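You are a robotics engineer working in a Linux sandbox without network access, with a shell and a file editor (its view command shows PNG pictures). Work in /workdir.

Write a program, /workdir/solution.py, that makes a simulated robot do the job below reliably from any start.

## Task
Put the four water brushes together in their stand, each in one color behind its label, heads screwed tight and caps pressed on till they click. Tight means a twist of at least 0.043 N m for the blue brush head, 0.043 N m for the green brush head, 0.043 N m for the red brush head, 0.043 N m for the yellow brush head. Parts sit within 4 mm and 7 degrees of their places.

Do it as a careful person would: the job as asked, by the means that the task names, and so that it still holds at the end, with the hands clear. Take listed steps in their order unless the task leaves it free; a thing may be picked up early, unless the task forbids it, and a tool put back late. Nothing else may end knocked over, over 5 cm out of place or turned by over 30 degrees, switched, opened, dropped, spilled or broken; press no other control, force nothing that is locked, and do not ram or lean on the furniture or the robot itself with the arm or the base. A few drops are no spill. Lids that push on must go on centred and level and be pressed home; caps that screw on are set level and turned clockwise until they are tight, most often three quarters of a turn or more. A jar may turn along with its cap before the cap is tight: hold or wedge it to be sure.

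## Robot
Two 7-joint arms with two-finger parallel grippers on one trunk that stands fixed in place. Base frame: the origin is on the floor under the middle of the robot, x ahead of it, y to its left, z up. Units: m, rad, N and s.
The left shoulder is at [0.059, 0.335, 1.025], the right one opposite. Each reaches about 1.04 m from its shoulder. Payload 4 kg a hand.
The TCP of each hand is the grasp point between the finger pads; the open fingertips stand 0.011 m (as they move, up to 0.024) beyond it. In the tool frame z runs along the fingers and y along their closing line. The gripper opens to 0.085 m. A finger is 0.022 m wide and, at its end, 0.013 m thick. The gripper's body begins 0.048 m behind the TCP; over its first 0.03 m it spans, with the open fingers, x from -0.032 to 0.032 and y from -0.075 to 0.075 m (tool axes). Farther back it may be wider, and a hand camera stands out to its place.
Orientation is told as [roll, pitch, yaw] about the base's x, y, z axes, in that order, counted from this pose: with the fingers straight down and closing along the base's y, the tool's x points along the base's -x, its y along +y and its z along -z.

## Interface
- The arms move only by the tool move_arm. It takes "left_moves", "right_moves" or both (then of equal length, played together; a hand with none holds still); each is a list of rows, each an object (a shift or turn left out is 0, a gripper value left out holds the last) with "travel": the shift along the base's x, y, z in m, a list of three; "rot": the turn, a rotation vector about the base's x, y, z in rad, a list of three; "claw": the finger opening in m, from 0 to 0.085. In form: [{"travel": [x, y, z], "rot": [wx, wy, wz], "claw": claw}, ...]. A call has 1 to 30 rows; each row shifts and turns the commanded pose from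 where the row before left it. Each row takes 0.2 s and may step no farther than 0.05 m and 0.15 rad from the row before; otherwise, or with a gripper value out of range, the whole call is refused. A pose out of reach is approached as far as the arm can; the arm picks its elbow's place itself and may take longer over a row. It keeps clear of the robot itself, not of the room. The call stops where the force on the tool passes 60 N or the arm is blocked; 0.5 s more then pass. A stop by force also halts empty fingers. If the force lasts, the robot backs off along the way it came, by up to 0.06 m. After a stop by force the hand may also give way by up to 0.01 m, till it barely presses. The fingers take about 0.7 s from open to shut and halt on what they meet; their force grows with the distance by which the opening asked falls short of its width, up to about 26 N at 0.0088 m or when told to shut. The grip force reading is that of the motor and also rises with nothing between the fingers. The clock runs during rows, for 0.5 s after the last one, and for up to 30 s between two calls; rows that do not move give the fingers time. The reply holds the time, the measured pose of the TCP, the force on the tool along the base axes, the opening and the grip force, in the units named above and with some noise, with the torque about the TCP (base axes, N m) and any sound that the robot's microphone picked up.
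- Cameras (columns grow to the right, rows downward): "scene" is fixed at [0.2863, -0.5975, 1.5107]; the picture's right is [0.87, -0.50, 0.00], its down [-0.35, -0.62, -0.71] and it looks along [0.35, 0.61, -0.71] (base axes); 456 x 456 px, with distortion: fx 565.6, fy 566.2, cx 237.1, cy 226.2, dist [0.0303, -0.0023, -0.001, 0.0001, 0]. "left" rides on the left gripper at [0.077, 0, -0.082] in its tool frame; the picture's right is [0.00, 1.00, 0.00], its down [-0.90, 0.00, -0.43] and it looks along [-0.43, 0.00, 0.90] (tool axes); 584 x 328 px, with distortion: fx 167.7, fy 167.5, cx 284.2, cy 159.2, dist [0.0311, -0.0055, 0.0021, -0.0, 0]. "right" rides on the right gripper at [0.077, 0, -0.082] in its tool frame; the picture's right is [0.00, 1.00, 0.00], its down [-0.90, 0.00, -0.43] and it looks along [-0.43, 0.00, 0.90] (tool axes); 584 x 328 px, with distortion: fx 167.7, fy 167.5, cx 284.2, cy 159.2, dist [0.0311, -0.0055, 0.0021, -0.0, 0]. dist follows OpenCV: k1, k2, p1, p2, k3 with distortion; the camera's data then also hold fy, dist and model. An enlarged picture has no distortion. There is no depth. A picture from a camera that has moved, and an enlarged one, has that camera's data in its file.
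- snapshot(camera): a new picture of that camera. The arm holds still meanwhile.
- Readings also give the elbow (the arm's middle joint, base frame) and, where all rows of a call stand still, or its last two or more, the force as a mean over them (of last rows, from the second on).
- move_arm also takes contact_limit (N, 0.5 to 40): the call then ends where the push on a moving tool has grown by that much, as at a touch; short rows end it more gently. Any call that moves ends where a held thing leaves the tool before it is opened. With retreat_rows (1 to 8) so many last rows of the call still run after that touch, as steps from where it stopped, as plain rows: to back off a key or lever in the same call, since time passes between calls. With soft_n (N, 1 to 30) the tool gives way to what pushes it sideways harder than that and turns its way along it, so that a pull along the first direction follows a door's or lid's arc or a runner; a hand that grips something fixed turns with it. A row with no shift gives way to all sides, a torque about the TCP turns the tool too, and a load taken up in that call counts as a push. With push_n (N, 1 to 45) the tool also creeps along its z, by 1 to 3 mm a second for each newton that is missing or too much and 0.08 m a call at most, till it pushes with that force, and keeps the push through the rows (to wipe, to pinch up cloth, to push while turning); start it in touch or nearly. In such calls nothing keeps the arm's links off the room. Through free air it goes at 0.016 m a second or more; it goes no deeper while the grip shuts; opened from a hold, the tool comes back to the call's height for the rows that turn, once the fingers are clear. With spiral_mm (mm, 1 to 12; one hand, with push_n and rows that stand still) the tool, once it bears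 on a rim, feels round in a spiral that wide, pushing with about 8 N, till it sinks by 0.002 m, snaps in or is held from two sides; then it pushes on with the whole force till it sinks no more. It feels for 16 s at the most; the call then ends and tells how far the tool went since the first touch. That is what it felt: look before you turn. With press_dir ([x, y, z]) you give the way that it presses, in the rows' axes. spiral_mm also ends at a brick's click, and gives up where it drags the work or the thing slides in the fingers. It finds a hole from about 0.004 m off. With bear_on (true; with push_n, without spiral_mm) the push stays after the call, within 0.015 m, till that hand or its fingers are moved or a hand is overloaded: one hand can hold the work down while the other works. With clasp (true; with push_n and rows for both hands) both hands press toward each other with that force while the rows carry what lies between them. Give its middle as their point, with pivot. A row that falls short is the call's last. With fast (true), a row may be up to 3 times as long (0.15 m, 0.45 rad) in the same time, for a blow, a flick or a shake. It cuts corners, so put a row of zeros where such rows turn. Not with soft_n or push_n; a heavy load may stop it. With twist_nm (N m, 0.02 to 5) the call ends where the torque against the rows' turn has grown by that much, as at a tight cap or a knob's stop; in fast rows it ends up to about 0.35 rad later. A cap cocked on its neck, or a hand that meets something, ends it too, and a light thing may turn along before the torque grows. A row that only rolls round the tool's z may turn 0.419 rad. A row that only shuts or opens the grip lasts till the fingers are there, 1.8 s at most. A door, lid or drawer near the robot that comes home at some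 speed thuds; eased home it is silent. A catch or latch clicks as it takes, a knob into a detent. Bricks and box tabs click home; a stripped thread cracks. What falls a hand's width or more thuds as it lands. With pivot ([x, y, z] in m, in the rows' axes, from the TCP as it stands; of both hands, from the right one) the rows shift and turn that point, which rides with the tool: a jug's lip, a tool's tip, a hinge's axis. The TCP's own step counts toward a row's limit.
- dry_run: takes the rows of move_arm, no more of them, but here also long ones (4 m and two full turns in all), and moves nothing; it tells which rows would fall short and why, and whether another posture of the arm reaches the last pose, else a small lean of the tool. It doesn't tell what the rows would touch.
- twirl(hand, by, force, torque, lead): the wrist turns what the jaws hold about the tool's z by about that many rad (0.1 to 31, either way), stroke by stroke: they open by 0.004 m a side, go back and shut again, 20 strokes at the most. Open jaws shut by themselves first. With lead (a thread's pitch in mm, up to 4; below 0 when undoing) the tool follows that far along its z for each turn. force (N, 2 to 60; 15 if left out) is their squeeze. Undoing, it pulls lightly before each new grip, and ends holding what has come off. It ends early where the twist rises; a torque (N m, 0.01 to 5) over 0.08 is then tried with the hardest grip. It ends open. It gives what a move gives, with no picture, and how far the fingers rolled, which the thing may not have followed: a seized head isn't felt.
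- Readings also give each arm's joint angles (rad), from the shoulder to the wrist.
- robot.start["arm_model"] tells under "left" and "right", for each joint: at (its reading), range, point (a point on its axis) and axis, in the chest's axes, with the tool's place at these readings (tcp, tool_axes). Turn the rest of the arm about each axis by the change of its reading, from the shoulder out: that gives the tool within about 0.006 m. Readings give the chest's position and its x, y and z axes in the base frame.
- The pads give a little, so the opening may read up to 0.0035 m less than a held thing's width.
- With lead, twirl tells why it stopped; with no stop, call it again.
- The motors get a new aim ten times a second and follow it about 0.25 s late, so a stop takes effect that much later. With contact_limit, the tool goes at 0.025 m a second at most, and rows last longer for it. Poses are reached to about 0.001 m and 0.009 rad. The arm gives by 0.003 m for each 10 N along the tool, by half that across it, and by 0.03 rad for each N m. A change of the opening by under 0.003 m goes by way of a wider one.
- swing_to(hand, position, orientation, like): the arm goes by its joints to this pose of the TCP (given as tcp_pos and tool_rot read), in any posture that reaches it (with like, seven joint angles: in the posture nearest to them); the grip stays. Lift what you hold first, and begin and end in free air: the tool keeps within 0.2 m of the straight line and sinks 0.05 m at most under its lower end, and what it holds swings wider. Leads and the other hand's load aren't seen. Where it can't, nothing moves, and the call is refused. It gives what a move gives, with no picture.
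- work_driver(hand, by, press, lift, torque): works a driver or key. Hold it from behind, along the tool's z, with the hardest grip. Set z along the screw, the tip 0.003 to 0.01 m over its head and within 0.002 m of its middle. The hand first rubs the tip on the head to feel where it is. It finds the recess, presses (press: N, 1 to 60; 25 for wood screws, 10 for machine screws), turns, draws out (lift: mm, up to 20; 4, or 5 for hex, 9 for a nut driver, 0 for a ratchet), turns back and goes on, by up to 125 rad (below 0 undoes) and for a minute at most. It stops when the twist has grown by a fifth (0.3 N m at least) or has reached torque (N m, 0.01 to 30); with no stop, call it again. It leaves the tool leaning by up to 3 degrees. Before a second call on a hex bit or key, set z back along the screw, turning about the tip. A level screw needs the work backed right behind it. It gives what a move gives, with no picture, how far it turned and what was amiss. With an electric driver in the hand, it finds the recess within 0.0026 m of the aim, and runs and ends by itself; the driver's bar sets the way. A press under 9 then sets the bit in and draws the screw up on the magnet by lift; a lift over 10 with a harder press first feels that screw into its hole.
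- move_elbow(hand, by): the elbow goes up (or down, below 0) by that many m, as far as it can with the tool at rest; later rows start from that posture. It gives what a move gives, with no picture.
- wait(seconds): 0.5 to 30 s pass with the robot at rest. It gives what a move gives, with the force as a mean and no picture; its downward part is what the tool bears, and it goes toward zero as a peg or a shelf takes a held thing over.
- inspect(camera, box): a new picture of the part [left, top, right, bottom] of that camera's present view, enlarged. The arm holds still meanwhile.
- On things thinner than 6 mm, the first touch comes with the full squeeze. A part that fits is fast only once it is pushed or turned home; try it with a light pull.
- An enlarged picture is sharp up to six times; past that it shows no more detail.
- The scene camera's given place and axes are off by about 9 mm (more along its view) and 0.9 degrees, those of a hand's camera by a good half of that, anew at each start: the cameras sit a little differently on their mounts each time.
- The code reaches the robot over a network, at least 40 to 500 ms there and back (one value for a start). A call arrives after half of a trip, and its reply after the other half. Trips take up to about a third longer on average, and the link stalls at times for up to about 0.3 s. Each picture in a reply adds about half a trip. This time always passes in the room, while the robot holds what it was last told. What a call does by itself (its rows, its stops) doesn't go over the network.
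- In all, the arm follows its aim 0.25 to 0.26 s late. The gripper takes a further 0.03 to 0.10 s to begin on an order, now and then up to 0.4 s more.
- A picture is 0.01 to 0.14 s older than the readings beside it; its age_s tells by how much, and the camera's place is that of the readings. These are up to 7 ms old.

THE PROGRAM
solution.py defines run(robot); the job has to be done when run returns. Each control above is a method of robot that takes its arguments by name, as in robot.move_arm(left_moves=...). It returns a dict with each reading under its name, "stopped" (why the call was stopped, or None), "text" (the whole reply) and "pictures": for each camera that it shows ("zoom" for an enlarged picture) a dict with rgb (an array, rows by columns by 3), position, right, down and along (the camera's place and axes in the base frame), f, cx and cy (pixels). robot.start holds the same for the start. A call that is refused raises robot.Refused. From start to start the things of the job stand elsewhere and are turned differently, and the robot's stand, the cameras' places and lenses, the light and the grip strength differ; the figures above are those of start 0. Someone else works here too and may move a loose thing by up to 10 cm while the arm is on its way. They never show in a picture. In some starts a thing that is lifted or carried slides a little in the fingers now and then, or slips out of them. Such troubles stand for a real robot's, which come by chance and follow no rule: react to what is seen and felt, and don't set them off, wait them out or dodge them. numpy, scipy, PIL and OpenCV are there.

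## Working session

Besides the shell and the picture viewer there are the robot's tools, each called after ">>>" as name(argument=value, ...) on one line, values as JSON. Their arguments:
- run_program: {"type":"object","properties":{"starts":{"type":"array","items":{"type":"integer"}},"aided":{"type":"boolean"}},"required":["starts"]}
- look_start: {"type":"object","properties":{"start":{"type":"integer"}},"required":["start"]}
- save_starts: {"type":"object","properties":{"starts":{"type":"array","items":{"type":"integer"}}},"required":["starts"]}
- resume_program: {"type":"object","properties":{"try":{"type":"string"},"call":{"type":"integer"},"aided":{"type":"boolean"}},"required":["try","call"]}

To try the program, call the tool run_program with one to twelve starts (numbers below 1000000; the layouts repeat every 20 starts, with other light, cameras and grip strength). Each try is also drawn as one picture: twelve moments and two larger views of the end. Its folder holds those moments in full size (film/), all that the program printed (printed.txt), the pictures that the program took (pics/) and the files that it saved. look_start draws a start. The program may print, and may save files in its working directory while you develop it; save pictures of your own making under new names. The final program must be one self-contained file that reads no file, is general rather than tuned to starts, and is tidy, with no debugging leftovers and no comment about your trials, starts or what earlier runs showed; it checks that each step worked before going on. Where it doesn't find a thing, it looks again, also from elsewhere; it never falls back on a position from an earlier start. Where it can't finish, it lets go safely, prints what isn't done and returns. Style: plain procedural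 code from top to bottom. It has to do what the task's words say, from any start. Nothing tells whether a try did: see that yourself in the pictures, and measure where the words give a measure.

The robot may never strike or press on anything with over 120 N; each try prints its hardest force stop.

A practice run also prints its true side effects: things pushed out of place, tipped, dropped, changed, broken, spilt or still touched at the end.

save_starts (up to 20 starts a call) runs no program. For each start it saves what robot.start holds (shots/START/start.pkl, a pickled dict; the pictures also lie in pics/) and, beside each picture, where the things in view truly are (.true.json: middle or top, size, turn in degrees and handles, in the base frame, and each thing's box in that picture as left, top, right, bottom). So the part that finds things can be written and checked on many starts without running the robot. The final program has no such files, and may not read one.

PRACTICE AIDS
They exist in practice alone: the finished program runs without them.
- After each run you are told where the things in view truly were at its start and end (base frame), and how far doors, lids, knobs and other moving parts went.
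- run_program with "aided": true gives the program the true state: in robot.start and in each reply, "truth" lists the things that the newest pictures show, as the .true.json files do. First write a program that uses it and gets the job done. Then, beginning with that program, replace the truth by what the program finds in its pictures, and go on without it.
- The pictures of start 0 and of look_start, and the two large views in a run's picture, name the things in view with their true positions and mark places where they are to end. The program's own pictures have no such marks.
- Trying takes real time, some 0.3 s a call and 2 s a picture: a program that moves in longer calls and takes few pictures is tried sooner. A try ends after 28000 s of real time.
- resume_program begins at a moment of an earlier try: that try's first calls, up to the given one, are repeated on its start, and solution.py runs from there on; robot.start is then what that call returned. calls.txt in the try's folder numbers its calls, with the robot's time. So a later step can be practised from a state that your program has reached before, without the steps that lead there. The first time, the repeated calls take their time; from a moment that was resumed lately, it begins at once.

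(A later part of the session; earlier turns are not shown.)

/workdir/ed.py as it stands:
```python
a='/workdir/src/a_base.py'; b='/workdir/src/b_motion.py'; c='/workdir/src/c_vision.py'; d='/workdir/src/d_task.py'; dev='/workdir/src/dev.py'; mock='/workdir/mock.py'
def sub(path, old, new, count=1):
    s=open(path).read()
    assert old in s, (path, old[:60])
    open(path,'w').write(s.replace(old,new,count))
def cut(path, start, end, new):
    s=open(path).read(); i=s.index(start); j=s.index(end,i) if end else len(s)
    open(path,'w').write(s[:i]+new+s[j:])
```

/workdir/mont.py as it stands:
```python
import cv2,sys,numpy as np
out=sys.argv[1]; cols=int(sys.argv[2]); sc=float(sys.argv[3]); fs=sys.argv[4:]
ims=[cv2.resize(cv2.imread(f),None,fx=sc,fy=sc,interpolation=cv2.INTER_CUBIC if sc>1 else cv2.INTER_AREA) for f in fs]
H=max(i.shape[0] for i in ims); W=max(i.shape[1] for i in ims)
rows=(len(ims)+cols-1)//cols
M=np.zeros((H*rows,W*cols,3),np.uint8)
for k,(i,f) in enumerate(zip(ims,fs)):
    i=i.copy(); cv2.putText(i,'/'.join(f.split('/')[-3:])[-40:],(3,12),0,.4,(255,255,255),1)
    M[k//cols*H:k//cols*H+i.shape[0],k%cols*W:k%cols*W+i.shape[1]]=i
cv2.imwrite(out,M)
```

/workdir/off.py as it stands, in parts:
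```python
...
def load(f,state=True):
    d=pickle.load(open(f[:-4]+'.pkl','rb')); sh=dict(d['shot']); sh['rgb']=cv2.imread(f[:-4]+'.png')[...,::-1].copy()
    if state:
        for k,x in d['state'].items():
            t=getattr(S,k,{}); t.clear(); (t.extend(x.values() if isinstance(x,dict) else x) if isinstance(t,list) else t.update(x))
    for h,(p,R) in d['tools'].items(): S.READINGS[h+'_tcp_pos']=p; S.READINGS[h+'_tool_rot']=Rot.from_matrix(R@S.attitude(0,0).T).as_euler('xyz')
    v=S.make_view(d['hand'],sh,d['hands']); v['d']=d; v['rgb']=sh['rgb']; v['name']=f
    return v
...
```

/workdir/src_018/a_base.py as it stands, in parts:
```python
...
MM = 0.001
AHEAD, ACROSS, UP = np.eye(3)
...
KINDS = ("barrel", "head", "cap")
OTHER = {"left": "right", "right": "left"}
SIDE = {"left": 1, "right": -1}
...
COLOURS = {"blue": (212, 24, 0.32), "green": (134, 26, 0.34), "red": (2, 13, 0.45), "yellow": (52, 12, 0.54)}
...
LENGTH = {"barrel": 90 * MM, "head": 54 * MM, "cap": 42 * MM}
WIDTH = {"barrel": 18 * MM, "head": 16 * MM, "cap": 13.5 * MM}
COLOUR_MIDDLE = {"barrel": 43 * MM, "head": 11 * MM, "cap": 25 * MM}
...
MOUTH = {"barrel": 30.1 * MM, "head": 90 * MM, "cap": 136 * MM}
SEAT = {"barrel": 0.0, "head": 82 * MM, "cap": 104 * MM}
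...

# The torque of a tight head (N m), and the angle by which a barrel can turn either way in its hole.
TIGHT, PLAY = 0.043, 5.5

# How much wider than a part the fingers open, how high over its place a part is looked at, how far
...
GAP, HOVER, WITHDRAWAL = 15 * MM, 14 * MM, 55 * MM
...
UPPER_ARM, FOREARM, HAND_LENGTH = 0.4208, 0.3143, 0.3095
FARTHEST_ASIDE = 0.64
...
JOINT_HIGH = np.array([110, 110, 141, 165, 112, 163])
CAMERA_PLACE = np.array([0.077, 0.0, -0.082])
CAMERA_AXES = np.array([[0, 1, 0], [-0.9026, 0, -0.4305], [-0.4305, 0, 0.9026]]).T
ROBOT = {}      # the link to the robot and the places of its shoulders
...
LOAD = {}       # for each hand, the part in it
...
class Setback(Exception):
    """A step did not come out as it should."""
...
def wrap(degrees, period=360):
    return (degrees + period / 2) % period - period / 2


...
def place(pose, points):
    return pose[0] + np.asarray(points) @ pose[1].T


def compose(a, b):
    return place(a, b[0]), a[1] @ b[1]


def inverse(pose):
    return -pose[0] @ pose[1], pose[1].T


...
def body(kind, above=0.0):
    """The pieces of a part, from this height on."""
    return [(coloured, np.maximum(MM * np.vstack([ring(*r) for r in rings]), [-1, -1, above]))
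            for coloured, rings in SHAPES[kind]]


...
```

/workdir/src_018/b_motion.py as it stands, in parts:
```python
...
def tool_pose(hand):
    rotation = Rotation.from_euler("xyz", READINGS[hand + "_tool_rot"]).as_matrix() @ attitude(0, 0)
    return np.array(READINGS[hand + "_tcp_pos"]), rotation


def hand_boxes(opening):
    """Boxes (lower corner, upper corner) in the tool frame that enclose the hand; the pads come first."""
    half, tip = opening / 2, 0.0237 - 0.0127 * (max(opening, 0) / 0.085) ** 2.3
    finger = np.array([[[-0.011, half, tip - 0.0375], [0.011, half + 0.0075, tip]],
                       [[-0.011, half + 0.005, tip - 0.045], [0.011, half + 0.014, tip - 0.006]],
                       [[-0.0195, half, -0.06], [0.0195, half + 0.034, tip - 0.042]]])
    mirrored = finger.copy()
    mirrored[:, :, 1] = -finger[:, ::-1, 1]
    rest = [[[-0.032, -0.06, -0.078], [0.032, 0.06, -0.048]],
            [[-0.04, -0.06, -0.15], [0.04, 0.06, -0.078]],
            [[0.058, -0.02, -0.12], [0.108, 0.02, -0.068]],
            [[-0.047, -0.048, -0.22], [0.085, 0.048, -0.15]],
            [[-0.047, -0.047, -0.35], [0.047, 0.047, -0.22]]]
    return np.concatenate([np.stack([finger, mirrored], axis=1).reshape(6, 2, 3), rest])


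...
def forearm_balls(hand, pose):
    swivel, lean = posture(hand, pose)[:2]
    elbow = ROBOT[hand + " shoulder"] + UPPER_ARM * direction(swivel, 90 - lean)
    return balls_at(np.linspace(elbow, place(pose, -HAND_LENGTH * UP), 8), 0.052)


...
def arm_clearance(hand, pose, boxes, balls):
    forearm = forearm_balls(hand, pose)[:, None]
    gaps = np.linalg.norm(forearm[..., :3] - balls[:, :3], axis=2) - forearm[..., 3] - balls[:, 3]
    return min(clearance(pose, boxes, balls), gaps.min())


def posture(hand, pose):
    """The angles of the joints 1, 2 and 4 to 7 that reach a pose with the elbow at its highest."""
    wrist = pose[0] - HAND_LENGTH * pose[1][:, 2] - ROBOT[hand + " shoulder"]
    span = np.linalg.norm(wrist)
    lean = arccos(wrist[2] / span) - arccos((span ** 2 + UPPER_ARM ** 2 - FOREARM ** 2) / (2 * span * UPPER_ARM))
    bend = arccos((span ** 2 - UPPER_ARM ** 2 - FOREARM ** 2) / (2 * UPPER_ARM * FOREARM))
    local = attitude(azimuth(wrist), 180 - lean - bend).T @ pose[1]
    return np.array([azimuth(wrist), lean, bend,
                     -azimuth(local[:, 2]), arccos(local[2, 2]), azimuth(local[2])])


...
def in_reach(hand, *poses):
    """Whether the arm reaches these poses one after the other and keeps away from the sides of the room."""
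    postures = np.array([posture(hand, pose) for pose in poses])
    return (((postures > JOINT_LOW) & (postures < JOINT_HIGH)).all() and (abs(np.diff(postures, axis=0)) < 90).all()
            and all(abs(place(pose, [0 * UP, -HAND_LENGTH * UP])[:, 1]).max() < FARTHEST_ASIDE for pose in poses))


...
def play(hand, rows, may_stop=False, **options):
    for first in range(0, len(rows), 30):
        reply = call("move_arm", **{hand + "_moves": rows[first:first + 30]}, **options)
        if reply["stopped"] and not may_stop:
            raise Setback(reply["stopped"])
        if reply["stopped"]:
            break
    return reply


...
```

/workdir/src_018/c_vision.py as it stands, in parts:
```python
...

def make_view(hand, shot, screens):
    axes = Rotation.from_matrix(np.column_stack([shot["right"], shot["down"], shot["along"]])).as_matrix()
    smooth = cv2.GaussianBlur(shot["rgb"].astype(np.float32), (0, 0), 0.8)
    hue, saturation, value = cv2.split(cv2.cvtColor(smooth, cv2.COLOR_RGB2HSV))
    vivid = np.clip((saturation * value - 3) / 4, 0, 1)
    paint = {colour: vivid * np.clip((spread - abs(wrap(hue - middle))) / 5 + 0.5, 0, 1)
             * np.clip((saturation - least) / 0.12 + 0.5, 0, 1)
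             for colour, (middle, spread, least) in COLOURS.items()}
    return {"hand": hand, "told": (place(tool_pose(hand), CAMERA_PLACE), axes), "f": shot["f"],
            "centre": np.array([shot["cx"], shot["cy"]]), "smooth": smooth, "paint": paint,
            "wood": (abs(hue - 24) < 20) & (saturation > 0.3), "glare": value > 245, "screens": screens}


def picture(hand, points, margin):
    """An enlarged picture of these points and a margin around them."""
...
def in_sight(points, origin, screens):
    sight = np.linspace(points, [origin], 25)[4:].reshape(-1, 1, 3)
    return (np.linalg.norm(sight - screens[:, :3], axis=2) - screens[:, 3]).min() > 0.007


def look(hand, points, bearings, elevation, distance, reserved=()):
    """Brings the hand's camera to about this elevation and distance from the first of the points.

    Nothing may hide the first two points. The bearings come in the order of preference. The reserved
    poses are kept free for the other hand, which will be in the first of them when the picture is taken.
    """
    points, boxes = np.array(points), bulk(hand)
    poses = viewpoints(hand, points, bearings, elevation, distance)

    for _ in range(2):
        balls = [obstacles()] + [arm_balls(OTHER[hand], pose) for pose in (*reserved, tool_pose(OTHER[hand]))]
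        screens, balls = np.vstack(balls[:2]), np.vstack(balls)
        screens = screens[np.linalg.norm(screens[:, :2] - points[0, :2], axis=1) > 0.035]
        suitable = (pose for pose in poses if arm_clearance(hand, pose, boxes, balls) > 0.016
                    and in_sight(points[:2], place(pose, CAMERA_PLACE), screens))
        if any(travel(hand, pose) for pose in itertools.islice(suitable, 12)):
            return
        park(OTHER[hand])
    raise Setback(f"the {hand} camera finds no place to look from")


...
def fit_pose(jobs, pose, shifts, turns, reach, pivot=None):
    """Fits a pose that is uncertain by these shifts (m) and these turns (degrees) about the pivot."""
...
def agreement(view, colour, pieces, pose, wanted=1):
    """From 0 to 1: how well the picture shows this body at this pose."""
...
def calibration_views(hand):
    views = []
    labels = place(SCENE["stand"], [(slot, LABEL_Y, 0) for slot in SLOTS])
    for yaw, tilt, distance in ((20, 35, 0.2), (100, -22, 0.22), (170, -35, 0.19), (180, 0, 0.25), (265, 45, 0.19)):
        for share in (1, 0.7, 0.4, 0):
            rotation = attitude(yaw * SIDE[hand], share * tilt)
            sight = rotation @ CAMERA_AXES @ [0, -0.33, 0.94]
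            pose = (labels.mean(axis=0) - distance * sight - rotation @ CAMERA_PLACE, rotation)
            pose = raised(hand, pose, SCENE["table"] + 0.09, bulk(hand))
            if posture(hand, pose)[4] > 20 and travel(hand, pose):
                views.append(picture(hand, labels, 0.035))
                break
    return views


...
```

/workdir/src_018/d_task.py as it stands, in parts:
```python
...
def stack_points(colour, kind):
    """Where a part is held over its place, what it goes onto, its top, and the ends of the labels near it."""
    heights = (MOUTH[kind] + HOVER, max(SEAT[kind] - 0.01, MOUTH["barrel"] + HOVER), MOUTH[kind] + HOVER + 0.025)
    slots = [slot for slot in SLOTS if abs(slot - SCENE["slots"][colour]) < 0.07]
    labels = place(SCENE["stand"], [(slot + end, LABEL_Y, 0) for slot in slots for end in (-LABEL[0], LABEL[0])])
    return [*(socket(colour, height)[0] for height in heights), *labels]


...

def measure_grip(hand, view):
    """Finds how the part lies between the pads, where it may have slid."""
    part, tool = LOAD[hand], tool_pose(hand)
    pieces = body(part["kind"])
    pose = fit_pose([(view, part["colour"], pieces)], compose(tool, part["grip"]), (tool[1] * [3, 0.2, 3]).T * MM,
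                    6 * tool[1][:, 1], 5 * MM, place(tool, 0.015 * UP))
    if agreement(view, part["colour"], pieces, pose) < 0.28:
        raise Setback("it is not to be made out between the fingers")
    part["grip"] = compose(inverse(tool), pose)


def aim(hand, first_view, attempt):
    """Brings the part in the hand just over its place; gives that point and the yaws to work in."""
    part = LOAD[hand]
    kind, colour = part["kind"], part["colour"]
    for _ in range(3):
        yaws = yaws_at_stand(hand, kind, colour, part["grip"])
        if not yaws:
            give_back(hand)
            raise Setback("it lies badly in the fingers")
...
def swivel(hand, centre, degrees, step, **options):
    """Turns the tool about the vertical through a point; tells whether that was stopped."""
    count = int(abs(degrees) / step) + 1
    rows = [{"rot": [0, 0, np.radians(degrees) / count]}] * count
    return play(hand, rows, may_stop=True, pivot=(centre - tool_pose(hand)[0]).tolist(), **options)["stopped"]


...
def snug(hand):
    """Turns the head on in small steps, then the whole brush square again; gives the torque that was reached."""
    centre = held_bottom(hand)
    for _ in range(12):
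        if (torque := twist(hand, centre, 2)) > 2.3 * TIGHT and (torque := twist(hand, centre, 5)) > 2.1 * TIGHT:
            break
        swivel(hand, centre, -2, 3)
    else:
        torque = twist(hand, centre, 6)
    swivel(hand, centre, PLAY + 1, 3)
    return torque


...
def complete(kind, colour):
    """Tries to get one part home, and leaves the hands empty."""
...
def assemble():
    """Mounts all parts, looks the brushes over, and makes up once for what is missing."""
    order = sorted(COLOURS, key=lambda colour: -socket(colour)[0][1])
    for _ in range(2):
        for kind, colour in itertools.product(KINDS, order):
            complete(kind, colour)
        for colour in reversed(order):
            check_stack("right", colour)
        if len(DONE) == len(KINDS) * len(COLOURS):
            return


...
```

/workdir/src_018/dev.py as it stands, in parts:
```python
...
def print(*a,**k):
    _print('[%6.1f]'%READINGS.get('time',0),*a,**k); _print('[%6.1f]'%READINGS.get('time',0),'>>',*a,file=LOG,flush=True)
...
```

```bash
cd /workdir; python - <<'E'
import json,glob
for s in range(20):
    T={}
    for f in glob.glob(f'shots/{s}/pics/*.true.json'):
        for t in json.load(open(f))['things']: T[t['name']]=t
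    hb=T['brush head board']['centre']; bb=T['brush barrel board']['centre']; st=T['water brush stand']['centre']
    print(s,'stand',st[:2],'hb',[round(a-b,3) for a,b in zip(hb[:2],st[:2])],T['brush head board']['yaw'],'bb',[round(a-b,3) for a,b in zip(bb[:2],st[:2])],T['brush barrel board']['yaw'])
    print('    ',' '.join('%s%s(%d,%d,%d|%d)'%(n.split()[0][0],n.split()[2][0],1000*(t['centre'][0]-hb[0]),1000*(t['centre'][1]-hb[1]),1000*(t['centre'][2]-.768),t['tilt']) for n,t in sorted(T.items()) if n.endswith(('brush head','brush cap'))))
    print('    ',' '.join('%s%s(%d,%d,%d|%d)'%(n.split()[0][0],n.split()[2][0],1000*(t['centre'][0]-bb[0]),1000*(t['centre'][1]-bb[1]),1000*(t['centre'][2]-.768),t['yaw']) for n,t in sorted(T.items()) if n.endswith(('brush barrel'))))
E
ls runs | tail -30; ls runs/018_6 | head -50
```

```text
0 stand [0.628, 0.061] hb [0.0, -0.311] -90.0 bb [-0.004, 0.308] -93.0
     bc(35,-74,21|0) bh(-50,30,24|0) gc(40,30,21|0) gh(-50,-90,25|0) rc(40,-30,21|0) rh(-50,90,27|0) yc(40,90,21|0) yh(-44,-45,26|0)
     bb(25,-49,14|-3) gb(-82,-44,14|-3) rb(83,56,14|-3) yb(-24,62,14|-3)
1 stand [0.625, -0.061] hb [-0.053, -0.301] -90.0 bb [-0.047, 0.293] -93.0
     bc(22,-93,21|0) bh(-57,20,24|0) gc(40,28,21|0) gh(-49,-90,25|0) rc(40,-31,21|0) rh(-48,89,27|0) yc(41,88,21|0) yh(-49,-30,26|0)
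     bb(25,-50,14|-3) gb(-82,-45,14|-3) rb(84,56,14|-3) yb(-23,61,14|-3)
2 stand [0.556, 0.04] hb [0.023, -0.3] -90.0 bb [0.02, 0.31] -89.0
     bc(24,-91,21|0) bh(-49,30,24|0) gc(23,15,21|0) gh(-50,-89,25|0) rc(39,-29,21|0) rh(-49,90,27|0) yc(40,90,21|0) yh(-61,-46,26|0)
     bb(28,-47,14|1) gb(-79,-49,14|1) rb(80,63,14|1) yb(-27,61,14|1)
3 stand [0.555, 0.009] hb [-0.03, -0.3] -96.0 bb [-0.027, 0.291] -90.0
     bc(31,-94,21|0) bh(-47,34,24|0) gc(42,25,21|0) gh(-59,-85,25|0) rc(37,-34,21|0) rh(-41,93,27|0) yc(48,86,21|0) yh(-53,-25,26|0)
     bb(27,-48,14|0) gb(-81,-48,14|0) rb(80,61,14|0) yb(-27,61,14|0)
4 stand [0.567, 0.012] hb [0.011, -0.312] -90.0 bb [0.011, 0.288] -90.0
     bc(52,-84,21|0) bh(-49,29,24|0) gc(51,41,21|0) gh(-49,-90,25|0) rc(40,-30,21|0) rh(-49,90,27|0) yc(40,90,21|0) yh(-62,-34,26|0)
     bb(27,-48,14|0) gb(-80,-48,14|0) rb(81,61,14|0) yb(-26,61,14|0)
5 stand [0.691, -0.005] hb [-0.013, -0.295] -90.0 bb [-0.019, 0.296] -91.0
     bc(53,-84,21|0) bh(-50,29,24|0) gc(39,29,21|0) gh(-58,-82,25|0) rc(39,-30,21|0) rh(-38,98,27|0) yc(39,90,21|0) yh(-50,-30,26|0)
     bb(26,-48,14|-1) gb(-81,-47,14|-1) rb(81,60,14|-1) yb(-26,61,14|-1)
6 stand [0.581, -0.06] hb [-0.052, -0.291] -87.0 bb [-0.061, 0.302] -93.0
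     bc(52,-78,21|0) bh(-52,26,24|0) gc(37,31,21|0) gh(-46,-93,25|0) rc(40,-28,21|0) rh(-49,70,27|0) yc(34,91,21|0) yh(-49,-33,26|0)
     bb(25,-49,14|-3) gb(-83,-44,14|-3) rb(83,56,14|-3) yb(-24,62,14|-3)
7 stand [0.466, -0.039] hb [0.012, -0.326] -93.0 bb [-0.007, 0.285] -89.0
     bc(36,-91,21|0) bh(-48,32,24|0) gc(41,28,21|0) gh(-53,-87,25|0) rc(38,-31,21|0) rh(-40,102,27|0) yc(44,88,21|0) yh(-50,-27,26|0)
     bb(27,-47,14|1) gb(-80,-49,14|1) rb(80,63,14|1) yb(-28,61,14|1)
8 stand [0.674, 0.001] hb [0.004, -0.301] -90.0 bb [0.006, 0.313] -92.0
     bc(39,-90,21|0) bh(-50,29,24|0) gc(39,29,21|0) gh(-50,-90,25|0) rc(39,-30,21|0) rh(-50,90,27|0) yc(39,90,21|0) yh(-50,-30,26|0)
     bb(25,-49,14|-2) gb(-82,-45,14|-2) rb(82,59,14|-2) yb(-25,62,14|-2)
9 stand [0.534, 0.044] hb [-0.006, -0.294] -90.0 bb [-0.016, 0.304] -95.0
     bc(39,-90,21|0) bh(-50,30,24|0) gc(39,30,21|0) gh(-50,-90,25|0) rc(39,-30,21|0) rh(-67,77,27|0) yc(43,76,21|0) yh(-50,-30,26|0)
     bb(22,-50,14|-5) gb(-85,-41,14|-5) rb(85,53,14|-5) yb(-21,63,14|-5)
10 stand [0.594, -0.013] hb [-0.016, -0.287] -90.0 bb [-0.02, 0.306] -87.0
     bc(55,-81,21|0) bh(-49,29,24|0) gc(40,29,21|0) gh(-49,-90,25|0) rc(39,-43,21|0) rh(-49,90,27|0) yc(40,90,21|0) yh(-49,-30,26|0)
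     bb(29,-46,14|3) gb(-78,-52,14|3) rb(77,66,14|3) yb(-29,60,14|3)
11 stand [0.683, -0.002] hb [-0.005, -0.298] -90.0 bb [-0.022, 0.308] -90.0
     bc(39,-90,21|0) bh(-50,29,24|0) gc(-1,48,7|90) gh(-50,-90,25|0) rc(39,-30,21|0) rh(-68,88,27|0) yc(36,70,21|0) yh(-50,-30,26|0)
     bb(26,-48,14|0) gb(-81,-48,14|0) rb(79,62,14|0) yb(-28,61,14|0)
12 stand [0.56, -0.045] hb [0.011, -0.3] -89.0 bb [0.016, 0.309] -93.0
     bc(42,-89,21|0) bh(-32,24,24|0) gc(40,30,21|0) gh(-47,-91,25|0) rc(41,-29,21|0) rh(-51,88,27|0) yc(55,97,21|0) yh(-48,-31,26|0)
     bb(24,-50,14|-3) gb(-83,-44,14|-3) rb(84,56,14|-3) yb(-23,63,14|-3)
013_start4
014_start4
014_start5
015_start0
015_start1
015_start11
015_start4
015_start5
015_start7
016_start11
017_start11
018_start10
018_start11
018_start12
018_start13
018_start14
018_start15
018_start16
018_start2
018_start3
018_start6
018_start8
018_start9
m0
m1
m11
m18
m4
m5
m7Traceback (most recent call last):
  File "<stdin>", line 6, in <module>
KeyError: 'brush barrel board'
ls: cannot access 'runs/018_6': No such file or directory
```

```bash
cd /workdir; ls runs/018_start11 | grep -E "survey|examine.*right" | grep png | head -30; ls runs/018_start6 | grep -E "survey|examine.*right" | grep png | head -40
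```

```text
v007_survey_left.png
v013_survey_right.png
v049_examine_right.png
v050_examine_right.png
v055_examine_right.png
v056_examine_right.png
v061_examine_right.png
v062_examine_right.png
v067_examine_right.png
v068_examine_right.png
v073_examine_right.png
v074_examine_right.png
v079_examine_right.png
v080_examine_right.png
v085_examine_right.png
v086_examine_right.png
v091_examine_right.png
v092_examine_right.png
v007_survey_left.png
v013_survey_right.png
v044_examine_right.png
v045_examine_right.png
v050_examine_right.png
v051_examine_right.png
v052_survey_right.png
v053_examine_right.png
v054_examine_right.png
v059_examine_right.png
v060_examine_right.png
v065_examine_right.png
v066_examine_right.png
v071_examine_right.png
v072_examine_right.png
v077_examine_right.png
v078_examine_right.png
v083_examine_right.png
v084_examine_right.png
v087_examine_right.png
v088_examine_right.png
v091_examine_right.png
v092_examine_right.png
v098_examine_right.png
v099_examine_right.png
```

```bash
cd /workdir; python mont.py v/a.png 2 1.5 runs/018_start11/v013_survey_right.png runs/018_start11/v091_examine_right.png runs/018_start6/v013_survey_right.png runs/018_start6/v098_examine_right.png
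```

```text
(no output)
```

View /workdir/v/a.png

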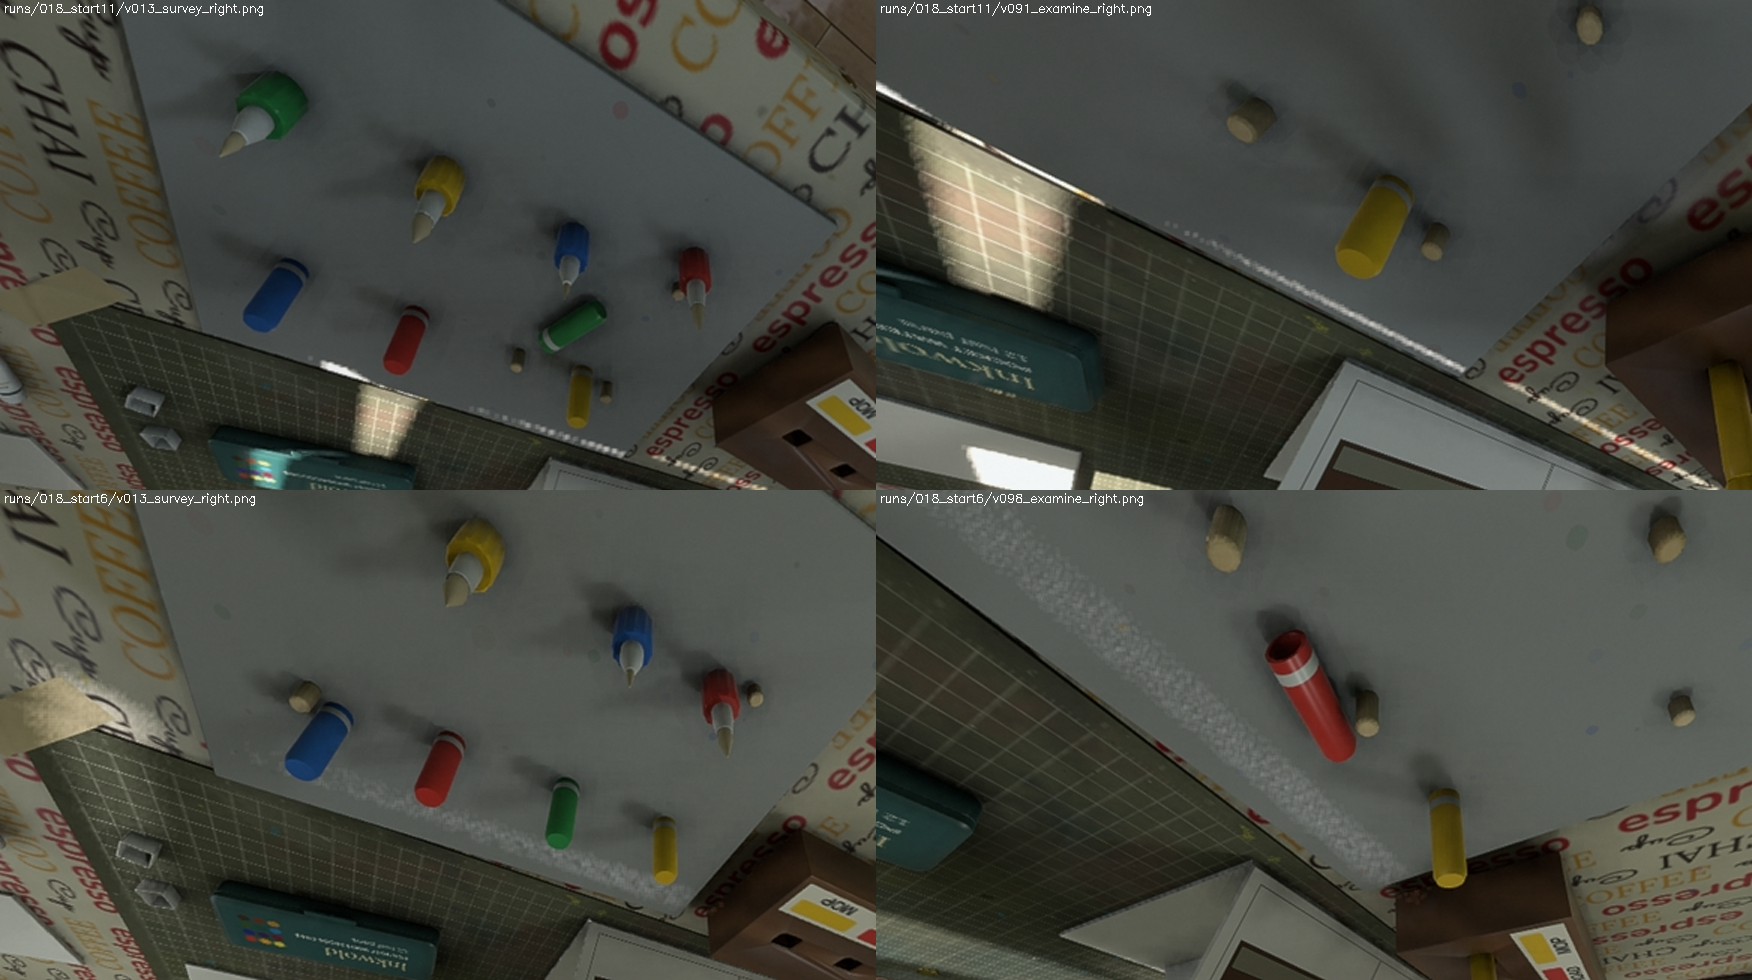

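```bash
cd /workdir; for r in runs/0*; do if grep -q "left the fingers" $r/log.txt 2>/dev/null; then echo == $r; grep -n -B7 -m2 "RAISED" $r/log.txt | grep -v "^--" | grep -B7 "left the" | sed "s/move_arm //; s/'//g; s/  */ /g" | cut -c1-210; fi; done 2>&1 | head -90
```

```text
== runs/015_start11
99-[ 119.4] 59 [fetch, close_on] left 6 {contact_limit: 4} p [0.6887 0.2423 0.7965] yaw -89 tilt -35 F [0.1, -0.3, 0.6] M [-0.05, 0.0, -0.01] w 0.0335 j [0.4, 1.2, 0.1, 0.8, 0.5, 1.5, -2.1] 
100-[ 120.3] 60 [close_on, settle] left 1 {} p [0.6889 0.2421 0.7953] yaw -89 tilt -35 F [-0.2, 0.0, 0.4] M [0.01, -0.02, -0.03] w 0.0335 j [0.4, 1.2, 0.1, 0.8, 0.5, 1.5, -2.1] 
101-[ 121.2] 61 [close_on, settle] left 1 {} p [0.6889 0.2423 0.794 ] yaw -89 tilt -35 F [0.3, 0.0, 0.0] M [-0.02, 0.01, -0.02] w 0.0335 j [0.4, 1.2, 0.1, 0.8, 0.5, 1.5, -2.1] 
102-[ 122.2] 62 [close_on, set_opening] left 1 {} p [0.6889 0.2422 0.7939] yaw -89 tilt -35 F [-0.4, -0.3, 0.4] M [0.03, -0.01, 0.02] w 0.018 j [0.4, 1.2, 0.1, 0.8, 0.5, 1.5, -2.1] 
103-[ 123.7] 63 [mount, fetch] left 4 {} p [0.6893 0.2425 0.825 ] yaw -89 tilt -35 F [0.7, -0.1, 0.2] M [-0.02, 0.01, 0.04] w 0.018 j [0.4, 1.2, 0.1, 0.7, 0.5, 1.5, -2.1] 
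104-[ 127.1] 64 swing_to [travel, swing] right 0 {} p [ 0.6637 -0.0949 0.917 ] yaw 52 tilt 38 F [-0.5, -0.6, 1.1] M [-0.01, 0.0, 0.03] w 0.0335 j [0.1, 0.7, -0.0, 1.5, -0.9, 0.7, -1.8] 
105-[ 130.2] 65 swing_to [travel, swing] right 0 {} p [ 0.7508 -0.0028 0.8941] yaw 60 tilt 60 F [-0.4, -0.8, -0.1] M [0.01, 0.0, 0.0] w 0.0335 j [0.2, 0.9, -0.0, 1.4, -1.6, 0.7, -1.0] 
106:[ 131.9] 66 RAISED Setback(it left the fingers) None 0.0
== runs/018_start11
103-[ 118.3] 61 wait [fetch, picture] left 0 {seconds: 0.5} p [0.6886 0.2421 0.8498] yaw -90 tilt -35 F [0.4, 0.3, -0.4] M [-0.03, 0.01, 0.01] w 0.0335 j [0.4, 1.1, 0.1, 0.7, 0.5, 1.5, -2.1] 
104-[ 118.3] 62 inspect [fetch, picture] left {camera: left, box: [192, 136, 370, 237]} 
105-[ 118.3] VIEW v017_fetch_left skew [-1.1, -0.9, -0.5]
106-[ 118.3] # still_there (0.0s) (True, share 0.96, agree 0.56, fit 0.90, [-0.5, -0.3, 0.0], angle 89)
107-[ 121.5] 63 [fetch, close_on] left 6 {contact_limit: 4} p [0.6885 0.2426 0.7961] yaw -90 tilt -35 F [-0.8, -0.1, -1.0] M [0.02, 0.0, -0.01] w 0.0335 j [0.4, 1.2, 0.1, 0.8, 0.5, 1.4, -2.1] 
108-[ 122.6] 64 [close_on, set_opening] left 1 {} p [0.6886 0.2425 0.7965] yaw -90 tilt -35 F [0.4, -0.3, 0.8] M [-0.02, 0.01, -0.01] w 0.0182 j [0.4, 1.2, 0.1, 0.8, 0.5, 1.4, -2.1] 
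109-[ 125.3] 66 [fetch, set_opening] left 1 {} p [0.689 0.2423 0.8262] yaw -90 tilt -35 F [-0.8, -0.6, 0.6] M [0.03, -0.02, -0.02] w 0.0331 j [0.4, 1.2, 0.0, 0.8, 0.5, 1.5, -2.1] 
110:[ 125.3] 66 RAISED Setback(it left the fingers) None 0.0
== runs/018_start13
516-[ 695.5] 320 [screw, set_opening] right 1 {} p [0.5603 0.1027 0.8899] yaw -231 tilt -29 F [-0.3, 0.2, 0.4] M [-0.04, 0.02, -0.01] w 0.0311 j [1.2, 1.2, 1.2, 0.7, -0.6, 1.5, -1.5] 
517-[ 699.8] 321 [screw, swivel] right 8 {pivot: [0.0114, -0.0105, -0.03], fast: True} p [0.5809 0.0804 0.8879] yaw -60 tilt -29 F [-0.3, 0.8, -0.4] M [-0.02, 0.02, 0.04] w 0.0311 j [0.2, 1.1, -0.7, 0.8, 0.1, 1
518-[ 699.8] # swivel (0.0s) None
519-[ 700.7] 322 [screw, settle] right 1 {} p [0.5802 0.0797 0.8898] yaw -60 tilt -29 F [-0.2, 0.1, -1.1] M [-0.02, -0.01, -0.03] w 0.0311 j [0.2, 1.1, -0.7, 0.8, 0.1, 1.3, 1.5] 
520-[ 701.6] 323 [screw, settle] right 1 {} p [0.5795 0.0807 0.8895] yaw -60 tilt -29 F [0.4, -0.1, -0.1] M [-0.02, 0.05, 0.03] w 0.0311 j [0.2, 1.1, -0.7, 0.8, 0.1, 1.3, 1.5] 
521-[ 702.8] 324 [screw, set_opening] right 1 {} p [0.5796 0.0806 0.8896] yaw -60 tilt -29 F [0.5, 0.2, -0.7] M [0.0, 0.0, 0.02] w 0.0001 j [0.2, 1.1, -0.7, 0.8, 0.1, 1.3, 1.5] 
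522-[ 710.0] 326 [swivel, set_opening] right 1 {} p [0.5623 0.101 0.8784] yaw -230 tilt -29 F [0.6, -0.1, -0.3] M [0.02, 0.0, 0.0] w 0.0308 j [1.2, 1.2, 0.9, 0.7, -0.3, 1.4, -1.6] 
523:[ 710.0] 326 RAISED Setback(it left the fingers) None 0.0
== runs/018_start14
310-[ 384.9] 187 [fetch, close_on] left 6 {contact_limit: 4} p [0.5537 0.3682 0.7957] yaw 89 tilt 35 F [-0.3, 0.2, 0.0] M [0.0, 0.03, -0.01] w 0.0325 j [0.3, 0.9, 0.0, 1.6, 0.7, 1.0, 0.8] 
311-[ 385.8] 188 [close_on, settle] left 1 {} p [0.5546 0.3676 0.7949] yaw 89 tilt 35 F [0.2, -0.6, 0.3] M [-0.02, -0.01, 0.0] w 0.0325 j [0.3, 0.9, 0.0, 1.6, 0.7, 1.0, 0.8] 
312-[ 387.2] 189 [close_on, set_opening] left 1 {} p [0.5548 0.3675 0.7952] yaw 90 tilt 35 F [0.7, -0.7, 1.1] M [-0.06, 0.01, -0.01] w 0.0179 j [0.3, 0.9, 0.0, 1.6, 0.7, 1.0, 0.8] 
313-[ 388.8] 190 [mount, fetch] left 4 {} p [0.5548 0.3676 0.8262] yaw 90 tilt 35 F [-0.1, 0.1, 0.2] M [0.03, -0.01, 0.04] w 0.0179 j [0.3, 0.8, 0.0, 1.6, 0.7, 1.0, 0.8] 
314-[ 390.6] 191 swing_to [travel, swing] right 0 {} p [ 0.6078 -0.169 0.8947] yaw 60 tilt 60 F [0.6, -0.5, 0.3] M [-0.05, 0.0, 0.01] w 0.0333 j [-0.2, 0.7, 0.0, 2.0, -1.6, 1.0, -0.5] 
315-[ 392.5] 192 [aim, travel] left 3 {} p [0.553 0.3685 0.9289] yaw 90 tilt 35 F [0.1, -0.6, -0.9] M [0.03, -0.05, -0.02] w 0.0179 j [0.3, 0.6, -0.0, 1.5, 0.6, 1.2, 1.0] 
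316-[ 397.4] 194 [swing, set_opening] left 1 {} p [0.6052 0.2789 0.9352] yaw -249 tilt 20 F [-0.1, -0.8, 0.9] M [-0.02, 0.01, -0.02] w 0.0327 j [0.5, 0.6, 0.0, 1.6, 0.9, 1.0, 0.1] 
317:[ 397.4] 194 swing_to RAISED Setback(it left the fingers) None [31. 38. -0. 91. 52. 62. -4.]
== runs/018_start6
1055-[1223.8] # still_there (0.0s) (True, share 0.91, agree 0.60, fit 0.87, [-0.5, -0.3, 0.0], angle 28)
1056-[1227.1] 634 [fetch, close_on] right 6 {contact_limit: 4} p [ 0.5702 -0.3794 0.8099] yaw -90 tilt -0 F [-0.7, 0.3, -0.5] M [-0.02, -0.03, -0.02] w 0.0283 j [-0.1, 0.7, -0.0, 1.6, 0.0, 0.8, 1.7] 
1057-[1228.1] 635 [close_on, set_opening] right 1 {} p [ 0.5702 -0.3794 0.8099] yaw -90 tilt -0 F [-0.4, -0.3, -0.9] M [0.0, -0.02, -0.02] w 0.0135 j [-0.1, 0.7, -0.0, 1.6, 0.0, 0.8, 1.7] 
1058-[1229.5] 636 [mount, fetch] right 4 {} p [ 0.5699 -0.3793 0.8402] yaw -90 tilt -0 F [-0.7, 0.5, -0.4] M [-0.01, 0.0, 0.0] w 0.0135 j [-0.1, 0.7, -0.0, 1.6, 0.0, 0.9, 1.7] 
1059-[1231.3] 637 swing_to [travel, swing] left 0 {} p [0.5141 0.0497 0.9995] yaw -45 tilt 60 F [0.3, -0.5, 0.3] M [-0.01, -0.02, -0.03] w 0.033 j [0.3, 0.3, -0.0, 2.3, -2.4, 0.6, -0.4] 
1060-[1233.4] 638 [aim, travel] right 4 {} p [ 0.5704 -0.3803 0.9733] yaw -90 tilt -0 F [0.5, -1.0, -0.1] M [0.01, 0.0, 0.05] w 0.0135 j [-0.1, 0.5, -0.0, 1.4, 0.0, 1.2, 1.7] 
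1061-[1237.0] 640 [swing, set_opening] right 1 {} p [ 0.5814 -0.2945 0.9725] yaw -111 tilt -0 F [0.1, -0.5, 0.5] M [-0.02, -0.01, 0.03] w 0.0288 j [0.1, 0.6, -0.0, 1.3, 0.0, 1.3, 1.1] 
1062:[1237.0] 640 swing_to RAISED Setback(it left the fingers) None [11. 34. 0. 74. -0. 73. 44.]
```

```bash
cd /workdir; python - <<'E'
from ed import *
# A
sub(c,"""    for yaw, tilt, distance in ((20, 35, 0.2), (100, -22, 0.22), (170, -35, 0.19), (180, 0, 0.25), (265, 45, 0.19)):
""","""    for yaw, tilt, distance in ((20, 35, 0.2), (100, -22, 0.22), (170, -35, 0.19), (180, 0, 0.25), (265, 45, 0.19),
                                (270, 60, 0.3), (320, 55, 0.22)):
""")
# B
sub(c,"""    vivid = np.clip((saturation * value - 3) / 4, 0, 1)
    paint = {colour: vivid * np.clip((spread - abs(wrap(hue - middle))) / 5 + 0.5, 0, 1)
             * np.clip((saturation - least) / 0.12 + 0.5, 0, 1)
             for colour, (middle, spread, least) in COLOURS.items()}
""","""    chroma, paint = saturation * value, {}
    for colour, (middle, spread, least) in COLOURS.items():
        match = ramp(spread - abs(wrap(hue - middle)), 5) * ramp(saturation - least, 0.12) * ramp(chroma - 5, 4)
        strongest_near = cv2.dilate(match * chroma, np.ones((31, 31), np.uint8))
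        paint[colour] = match * ramp(chroma / (strongest_near + 1) - 0.2, 0.1)
""")
sub(c,"""def make_view(hand, shot, screens):
""","""def ramp(values, width):
    return np.clip(values / width + 0.5, 0, 1)


def make_view(hand, shot, screens):
    \"\"\"A picture with a map of each colour, in which dim reflections beside a coloured thing do not count.\"\"\"
""")
# F
sub(c,"""        suitable = (pose for pose in poses if arm_clearance(hand, pose, boxes, balls) > 0.016
                    and in_sight(points[:2], place(pose, CAMERA_PLACE), screens))
""","""        other_wrist = wrist_of(tool_pose(OTHER[hand]))
        suitable = (pose for pose in poses if SIDE[hand] * (wrist_of(pose) - other_wrist)[1] > 0
                    and arm_clearance(hand, pose, boxes, balls) > 0.016
                    and in_sight(points[:2], place(pose, CAMERA_PLACE), screens))
""")
sub(a,"""def hand_boxes(opening):""","""def wrist_of(pose):
    return place(pose, -HAND_LENGTH * UP)


def hand_boxes(opening):""") if 'def hand_boxes' in open(a).read() else sub(b,"""def hand_boxes(opening):""","""def wrist_of(pose):
    return place(pose, -HAND_LENGTH * UP)


def hand_boxes(opening):""")
for f in (a,b):
    s=open(f).read()
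    s=s.replace("np.linspace(elbow, place(pose, -HAND_LENGTH * UP), 8)","np.linspace(elbow, wrist_of(pose), 8)").replace('wrist = pose[0] - HAND_LENGTH * pose[1][:, 2] - ROBOT[hand + " shoulder"]','wrist = wrist_of(pose) - ROBOT[hand + " shoulder"]').replace("all(abs(place(pose, [0 * UP, -HAND_LENGTH * UP])[:, 1]).max() < FARTHEST_ASIDE for pose in poses)","all(max(abs(pose[0][1]), abs(wrist_of(pose)[1])) < FARTHEST_ASIDE for pose in poses)")
    open(f,'w').write(s)
# D
sub(d,"""    heights = (MOUTH[kind] + HOVER, max(SEAT[kind] - 0.01, MOUTH["barrel"] + HOVER), MOUTH[kind] + HOVER + 0.025)
""","""    heights = (MOUTH[kind] + HOVER, max(SEAT[kind] - 0.01, MOUTH["barrel"] + HOVER),
               max(MOUTH[kind] + HOVER + 0.025, SEAT[kind] + LENGTH[kind]))
""")
# E
sub(d,"swivel(hand, centre, PLAY + 1, 3)","swivel(hand, centre, PLAY + 1 + np.clip(torque, 0, 0.18) / SPRING, 3)")
sub(a,"""# The torque of a tight head (N m), and the angle by which a barrel can turn either way in its hole.
TIGHT, PLAY = 0.043, 5.5
""","""# The torque of a tight head (N m), the torque for each degree that a grip gives, and the angle by
# which a barrel can turn either way in its hole.
TIGHT, SPRING, PLAY = 0.043, 0.038, 5.5
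""")
# G
sub(d,"""        for kind, colour in itertools.product(KINDS, order):
            complete(kind, colour)
""","""        for kind in KINDS:
            for colour in reversed(order) if kind == "barrel" else order:
                complete(kind, colour)
""")
sub(d,'"""Mounts all parts, looks the brushes over, and makes up once for what is missing."""','"""Mounts all parts, the farthest hole first, looks the brushes over, and makes up once for what is missing."""')
# C
cut(d,"def measure_grip(hand, view):","def aim(",'''def measure_grip(hand, side_view):
    """Finds how the part lies between the pads, where it may have slid, from the side and from the hand itself."""
    part, tool = LOAD[hand], tool_pose(hand)
    pieces, pose = body(part["kind"]), compose(tool, part["grip"])
    views = [side_view, picture(hand, place(pose, [0 * UP, SHAFT[part["kind"]] * UP]), 0.016)]
    pose = fit_pose([(view, part["colour"], pieces) for view in views], pose, (tool[1] * [3, 0.2, 3]).T * MM,
                    6 * tool[1][:, 1], 5 * MM, place(tool, PADS))
    if np.mean([agreement(view, part["colour"], pieces, pose) for view in views]) < 0.3:
        raise Setback("it is not to be made out between the fingers")
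    part["grip"] = compose(inverse(tool), pose)


''')
sub(a,"""WIDTH = {""","""SHAFT = {"barrel": 82 * MM, "head": 22.5 * MM, "cap": 42 * MM}
WIDTH = {""")
sub(a,"""CAMERA_PLACE =""","""PADS = np.array([0.0, 0.0, 0.015])
CAMERA_PLACE =""")
E
grep -n "0.015 \* UP\|0.015 \* rot" src/*.py; cat plan_test.py | head -40
```

```text
src/d_task.py:120:    tool = (-0.015 * rotation[:, 2], rotation)
src/d_task.py:186:                pads = place(square, 0.015 * UP)
import sys,json,glob,time; sys.path.insert(0,'/workdir')
import solution as S, numpy as np
np.set_printoptions(precision=3,suppress=True,linewidth=200)
S.ROBOT['left shoulder']=np.array([.0609,.3353,1.025]); S.ROBOT['right shoulder']=np.array([.0583,-.3351,1.025])
S.peg_risk=lambda *a:0
def setup(s):
    T={}
    for f in glob.glob(f'/workdir/shots/{s}/pics/*.true.json'):
        for t in json.load(open(f))['things']: T[t['name']]=t
    st=T['water brush stand']; c=np.array([*st['centre'][:2],.802])
    S.SCENE.update({'table':.76,'stand':(c,S.turn(S.UP,st['yaw'])),'slots':dict(zip(S.COLOURS,S.SLOTS)),'failed grips':[]})
    leaflet = [(0.13 + 0.5 * z, y, z - .042) for y in np.linspace(-0.2, 0.2, 15) for z in np.linspace(0, 0.26, 10)]
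    S.SCENE['leaflet']=S.balls_at(c+leaflet,.03); S.STACKED.update(dict.fromkeys(S.COLOURS,0)); S.LOOSE.clear()
    for k in S.KINDS:
        for col in S.COLOURS:
            t=T.get(f'{col} brush {k}')
            if not t: continue
            if k=='barrel': R=S.turn(S.UP,0)@S.turn(S.AHEAD,90); p=np.array([*t['centre'][:2],.7825])-.045*R[:,2]
            else: R=np.eye(3); p=np.array([*t['centre'][:2],.768])
            S.LOOSE[k,col]=dict(kind=k,colour=col,pose=(p,R),floor=.768)
    for h in S.SIDE:
        S.READINGS[h+'_tcp_pos']=[.46,.38*S.SIDE[h],.98]; S.READINGS[h+'_tool_rot']=[0,0,2.1*S.SIDE[h]]; S.READINGS[h+'_width']=.03; S.LOAD[h]=None
if __name__=='__main__':
  for s in map(int,sys.argv[1:]):
    setup(s); out=[]; t0=time.time()
    order=sorted(S.COLOURS,key=lambda c:-S.socket(c)[0][1])
    for k in S.KINDS:
        for col in order:
            h='left' if k=='barrel' else 'right'
            if (k,col) in S.LOOSE:
                try:
                    tool,grip=S.choose_grip(h,S.LOOSE[k,col],None); y=S.yaws_at_stand(h,k,col,grip)
                    t=S.tool_for(S.socket(col,S.SEAT[k])[0],grip,y[0]); tl=np.degrees(np.arctan2(-t[1][2,0],-t[1][2,2]))
                    out.append('%s%.0f/%d'%(k[0],tl,len(y)) +('(j6 %.0f)'%S.posture(h,t)[4] if S.posture(h,t)[4]<25 else ''))
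                except S.Setback as e: out.append(k[0]+'FAIL')
                del S.LOOSE[k,col]
            else: out.append('-')
            S.STACKED[col]+=1
    print(s,' '.join(out),'%.0fs'%(time.time()-t0))
```

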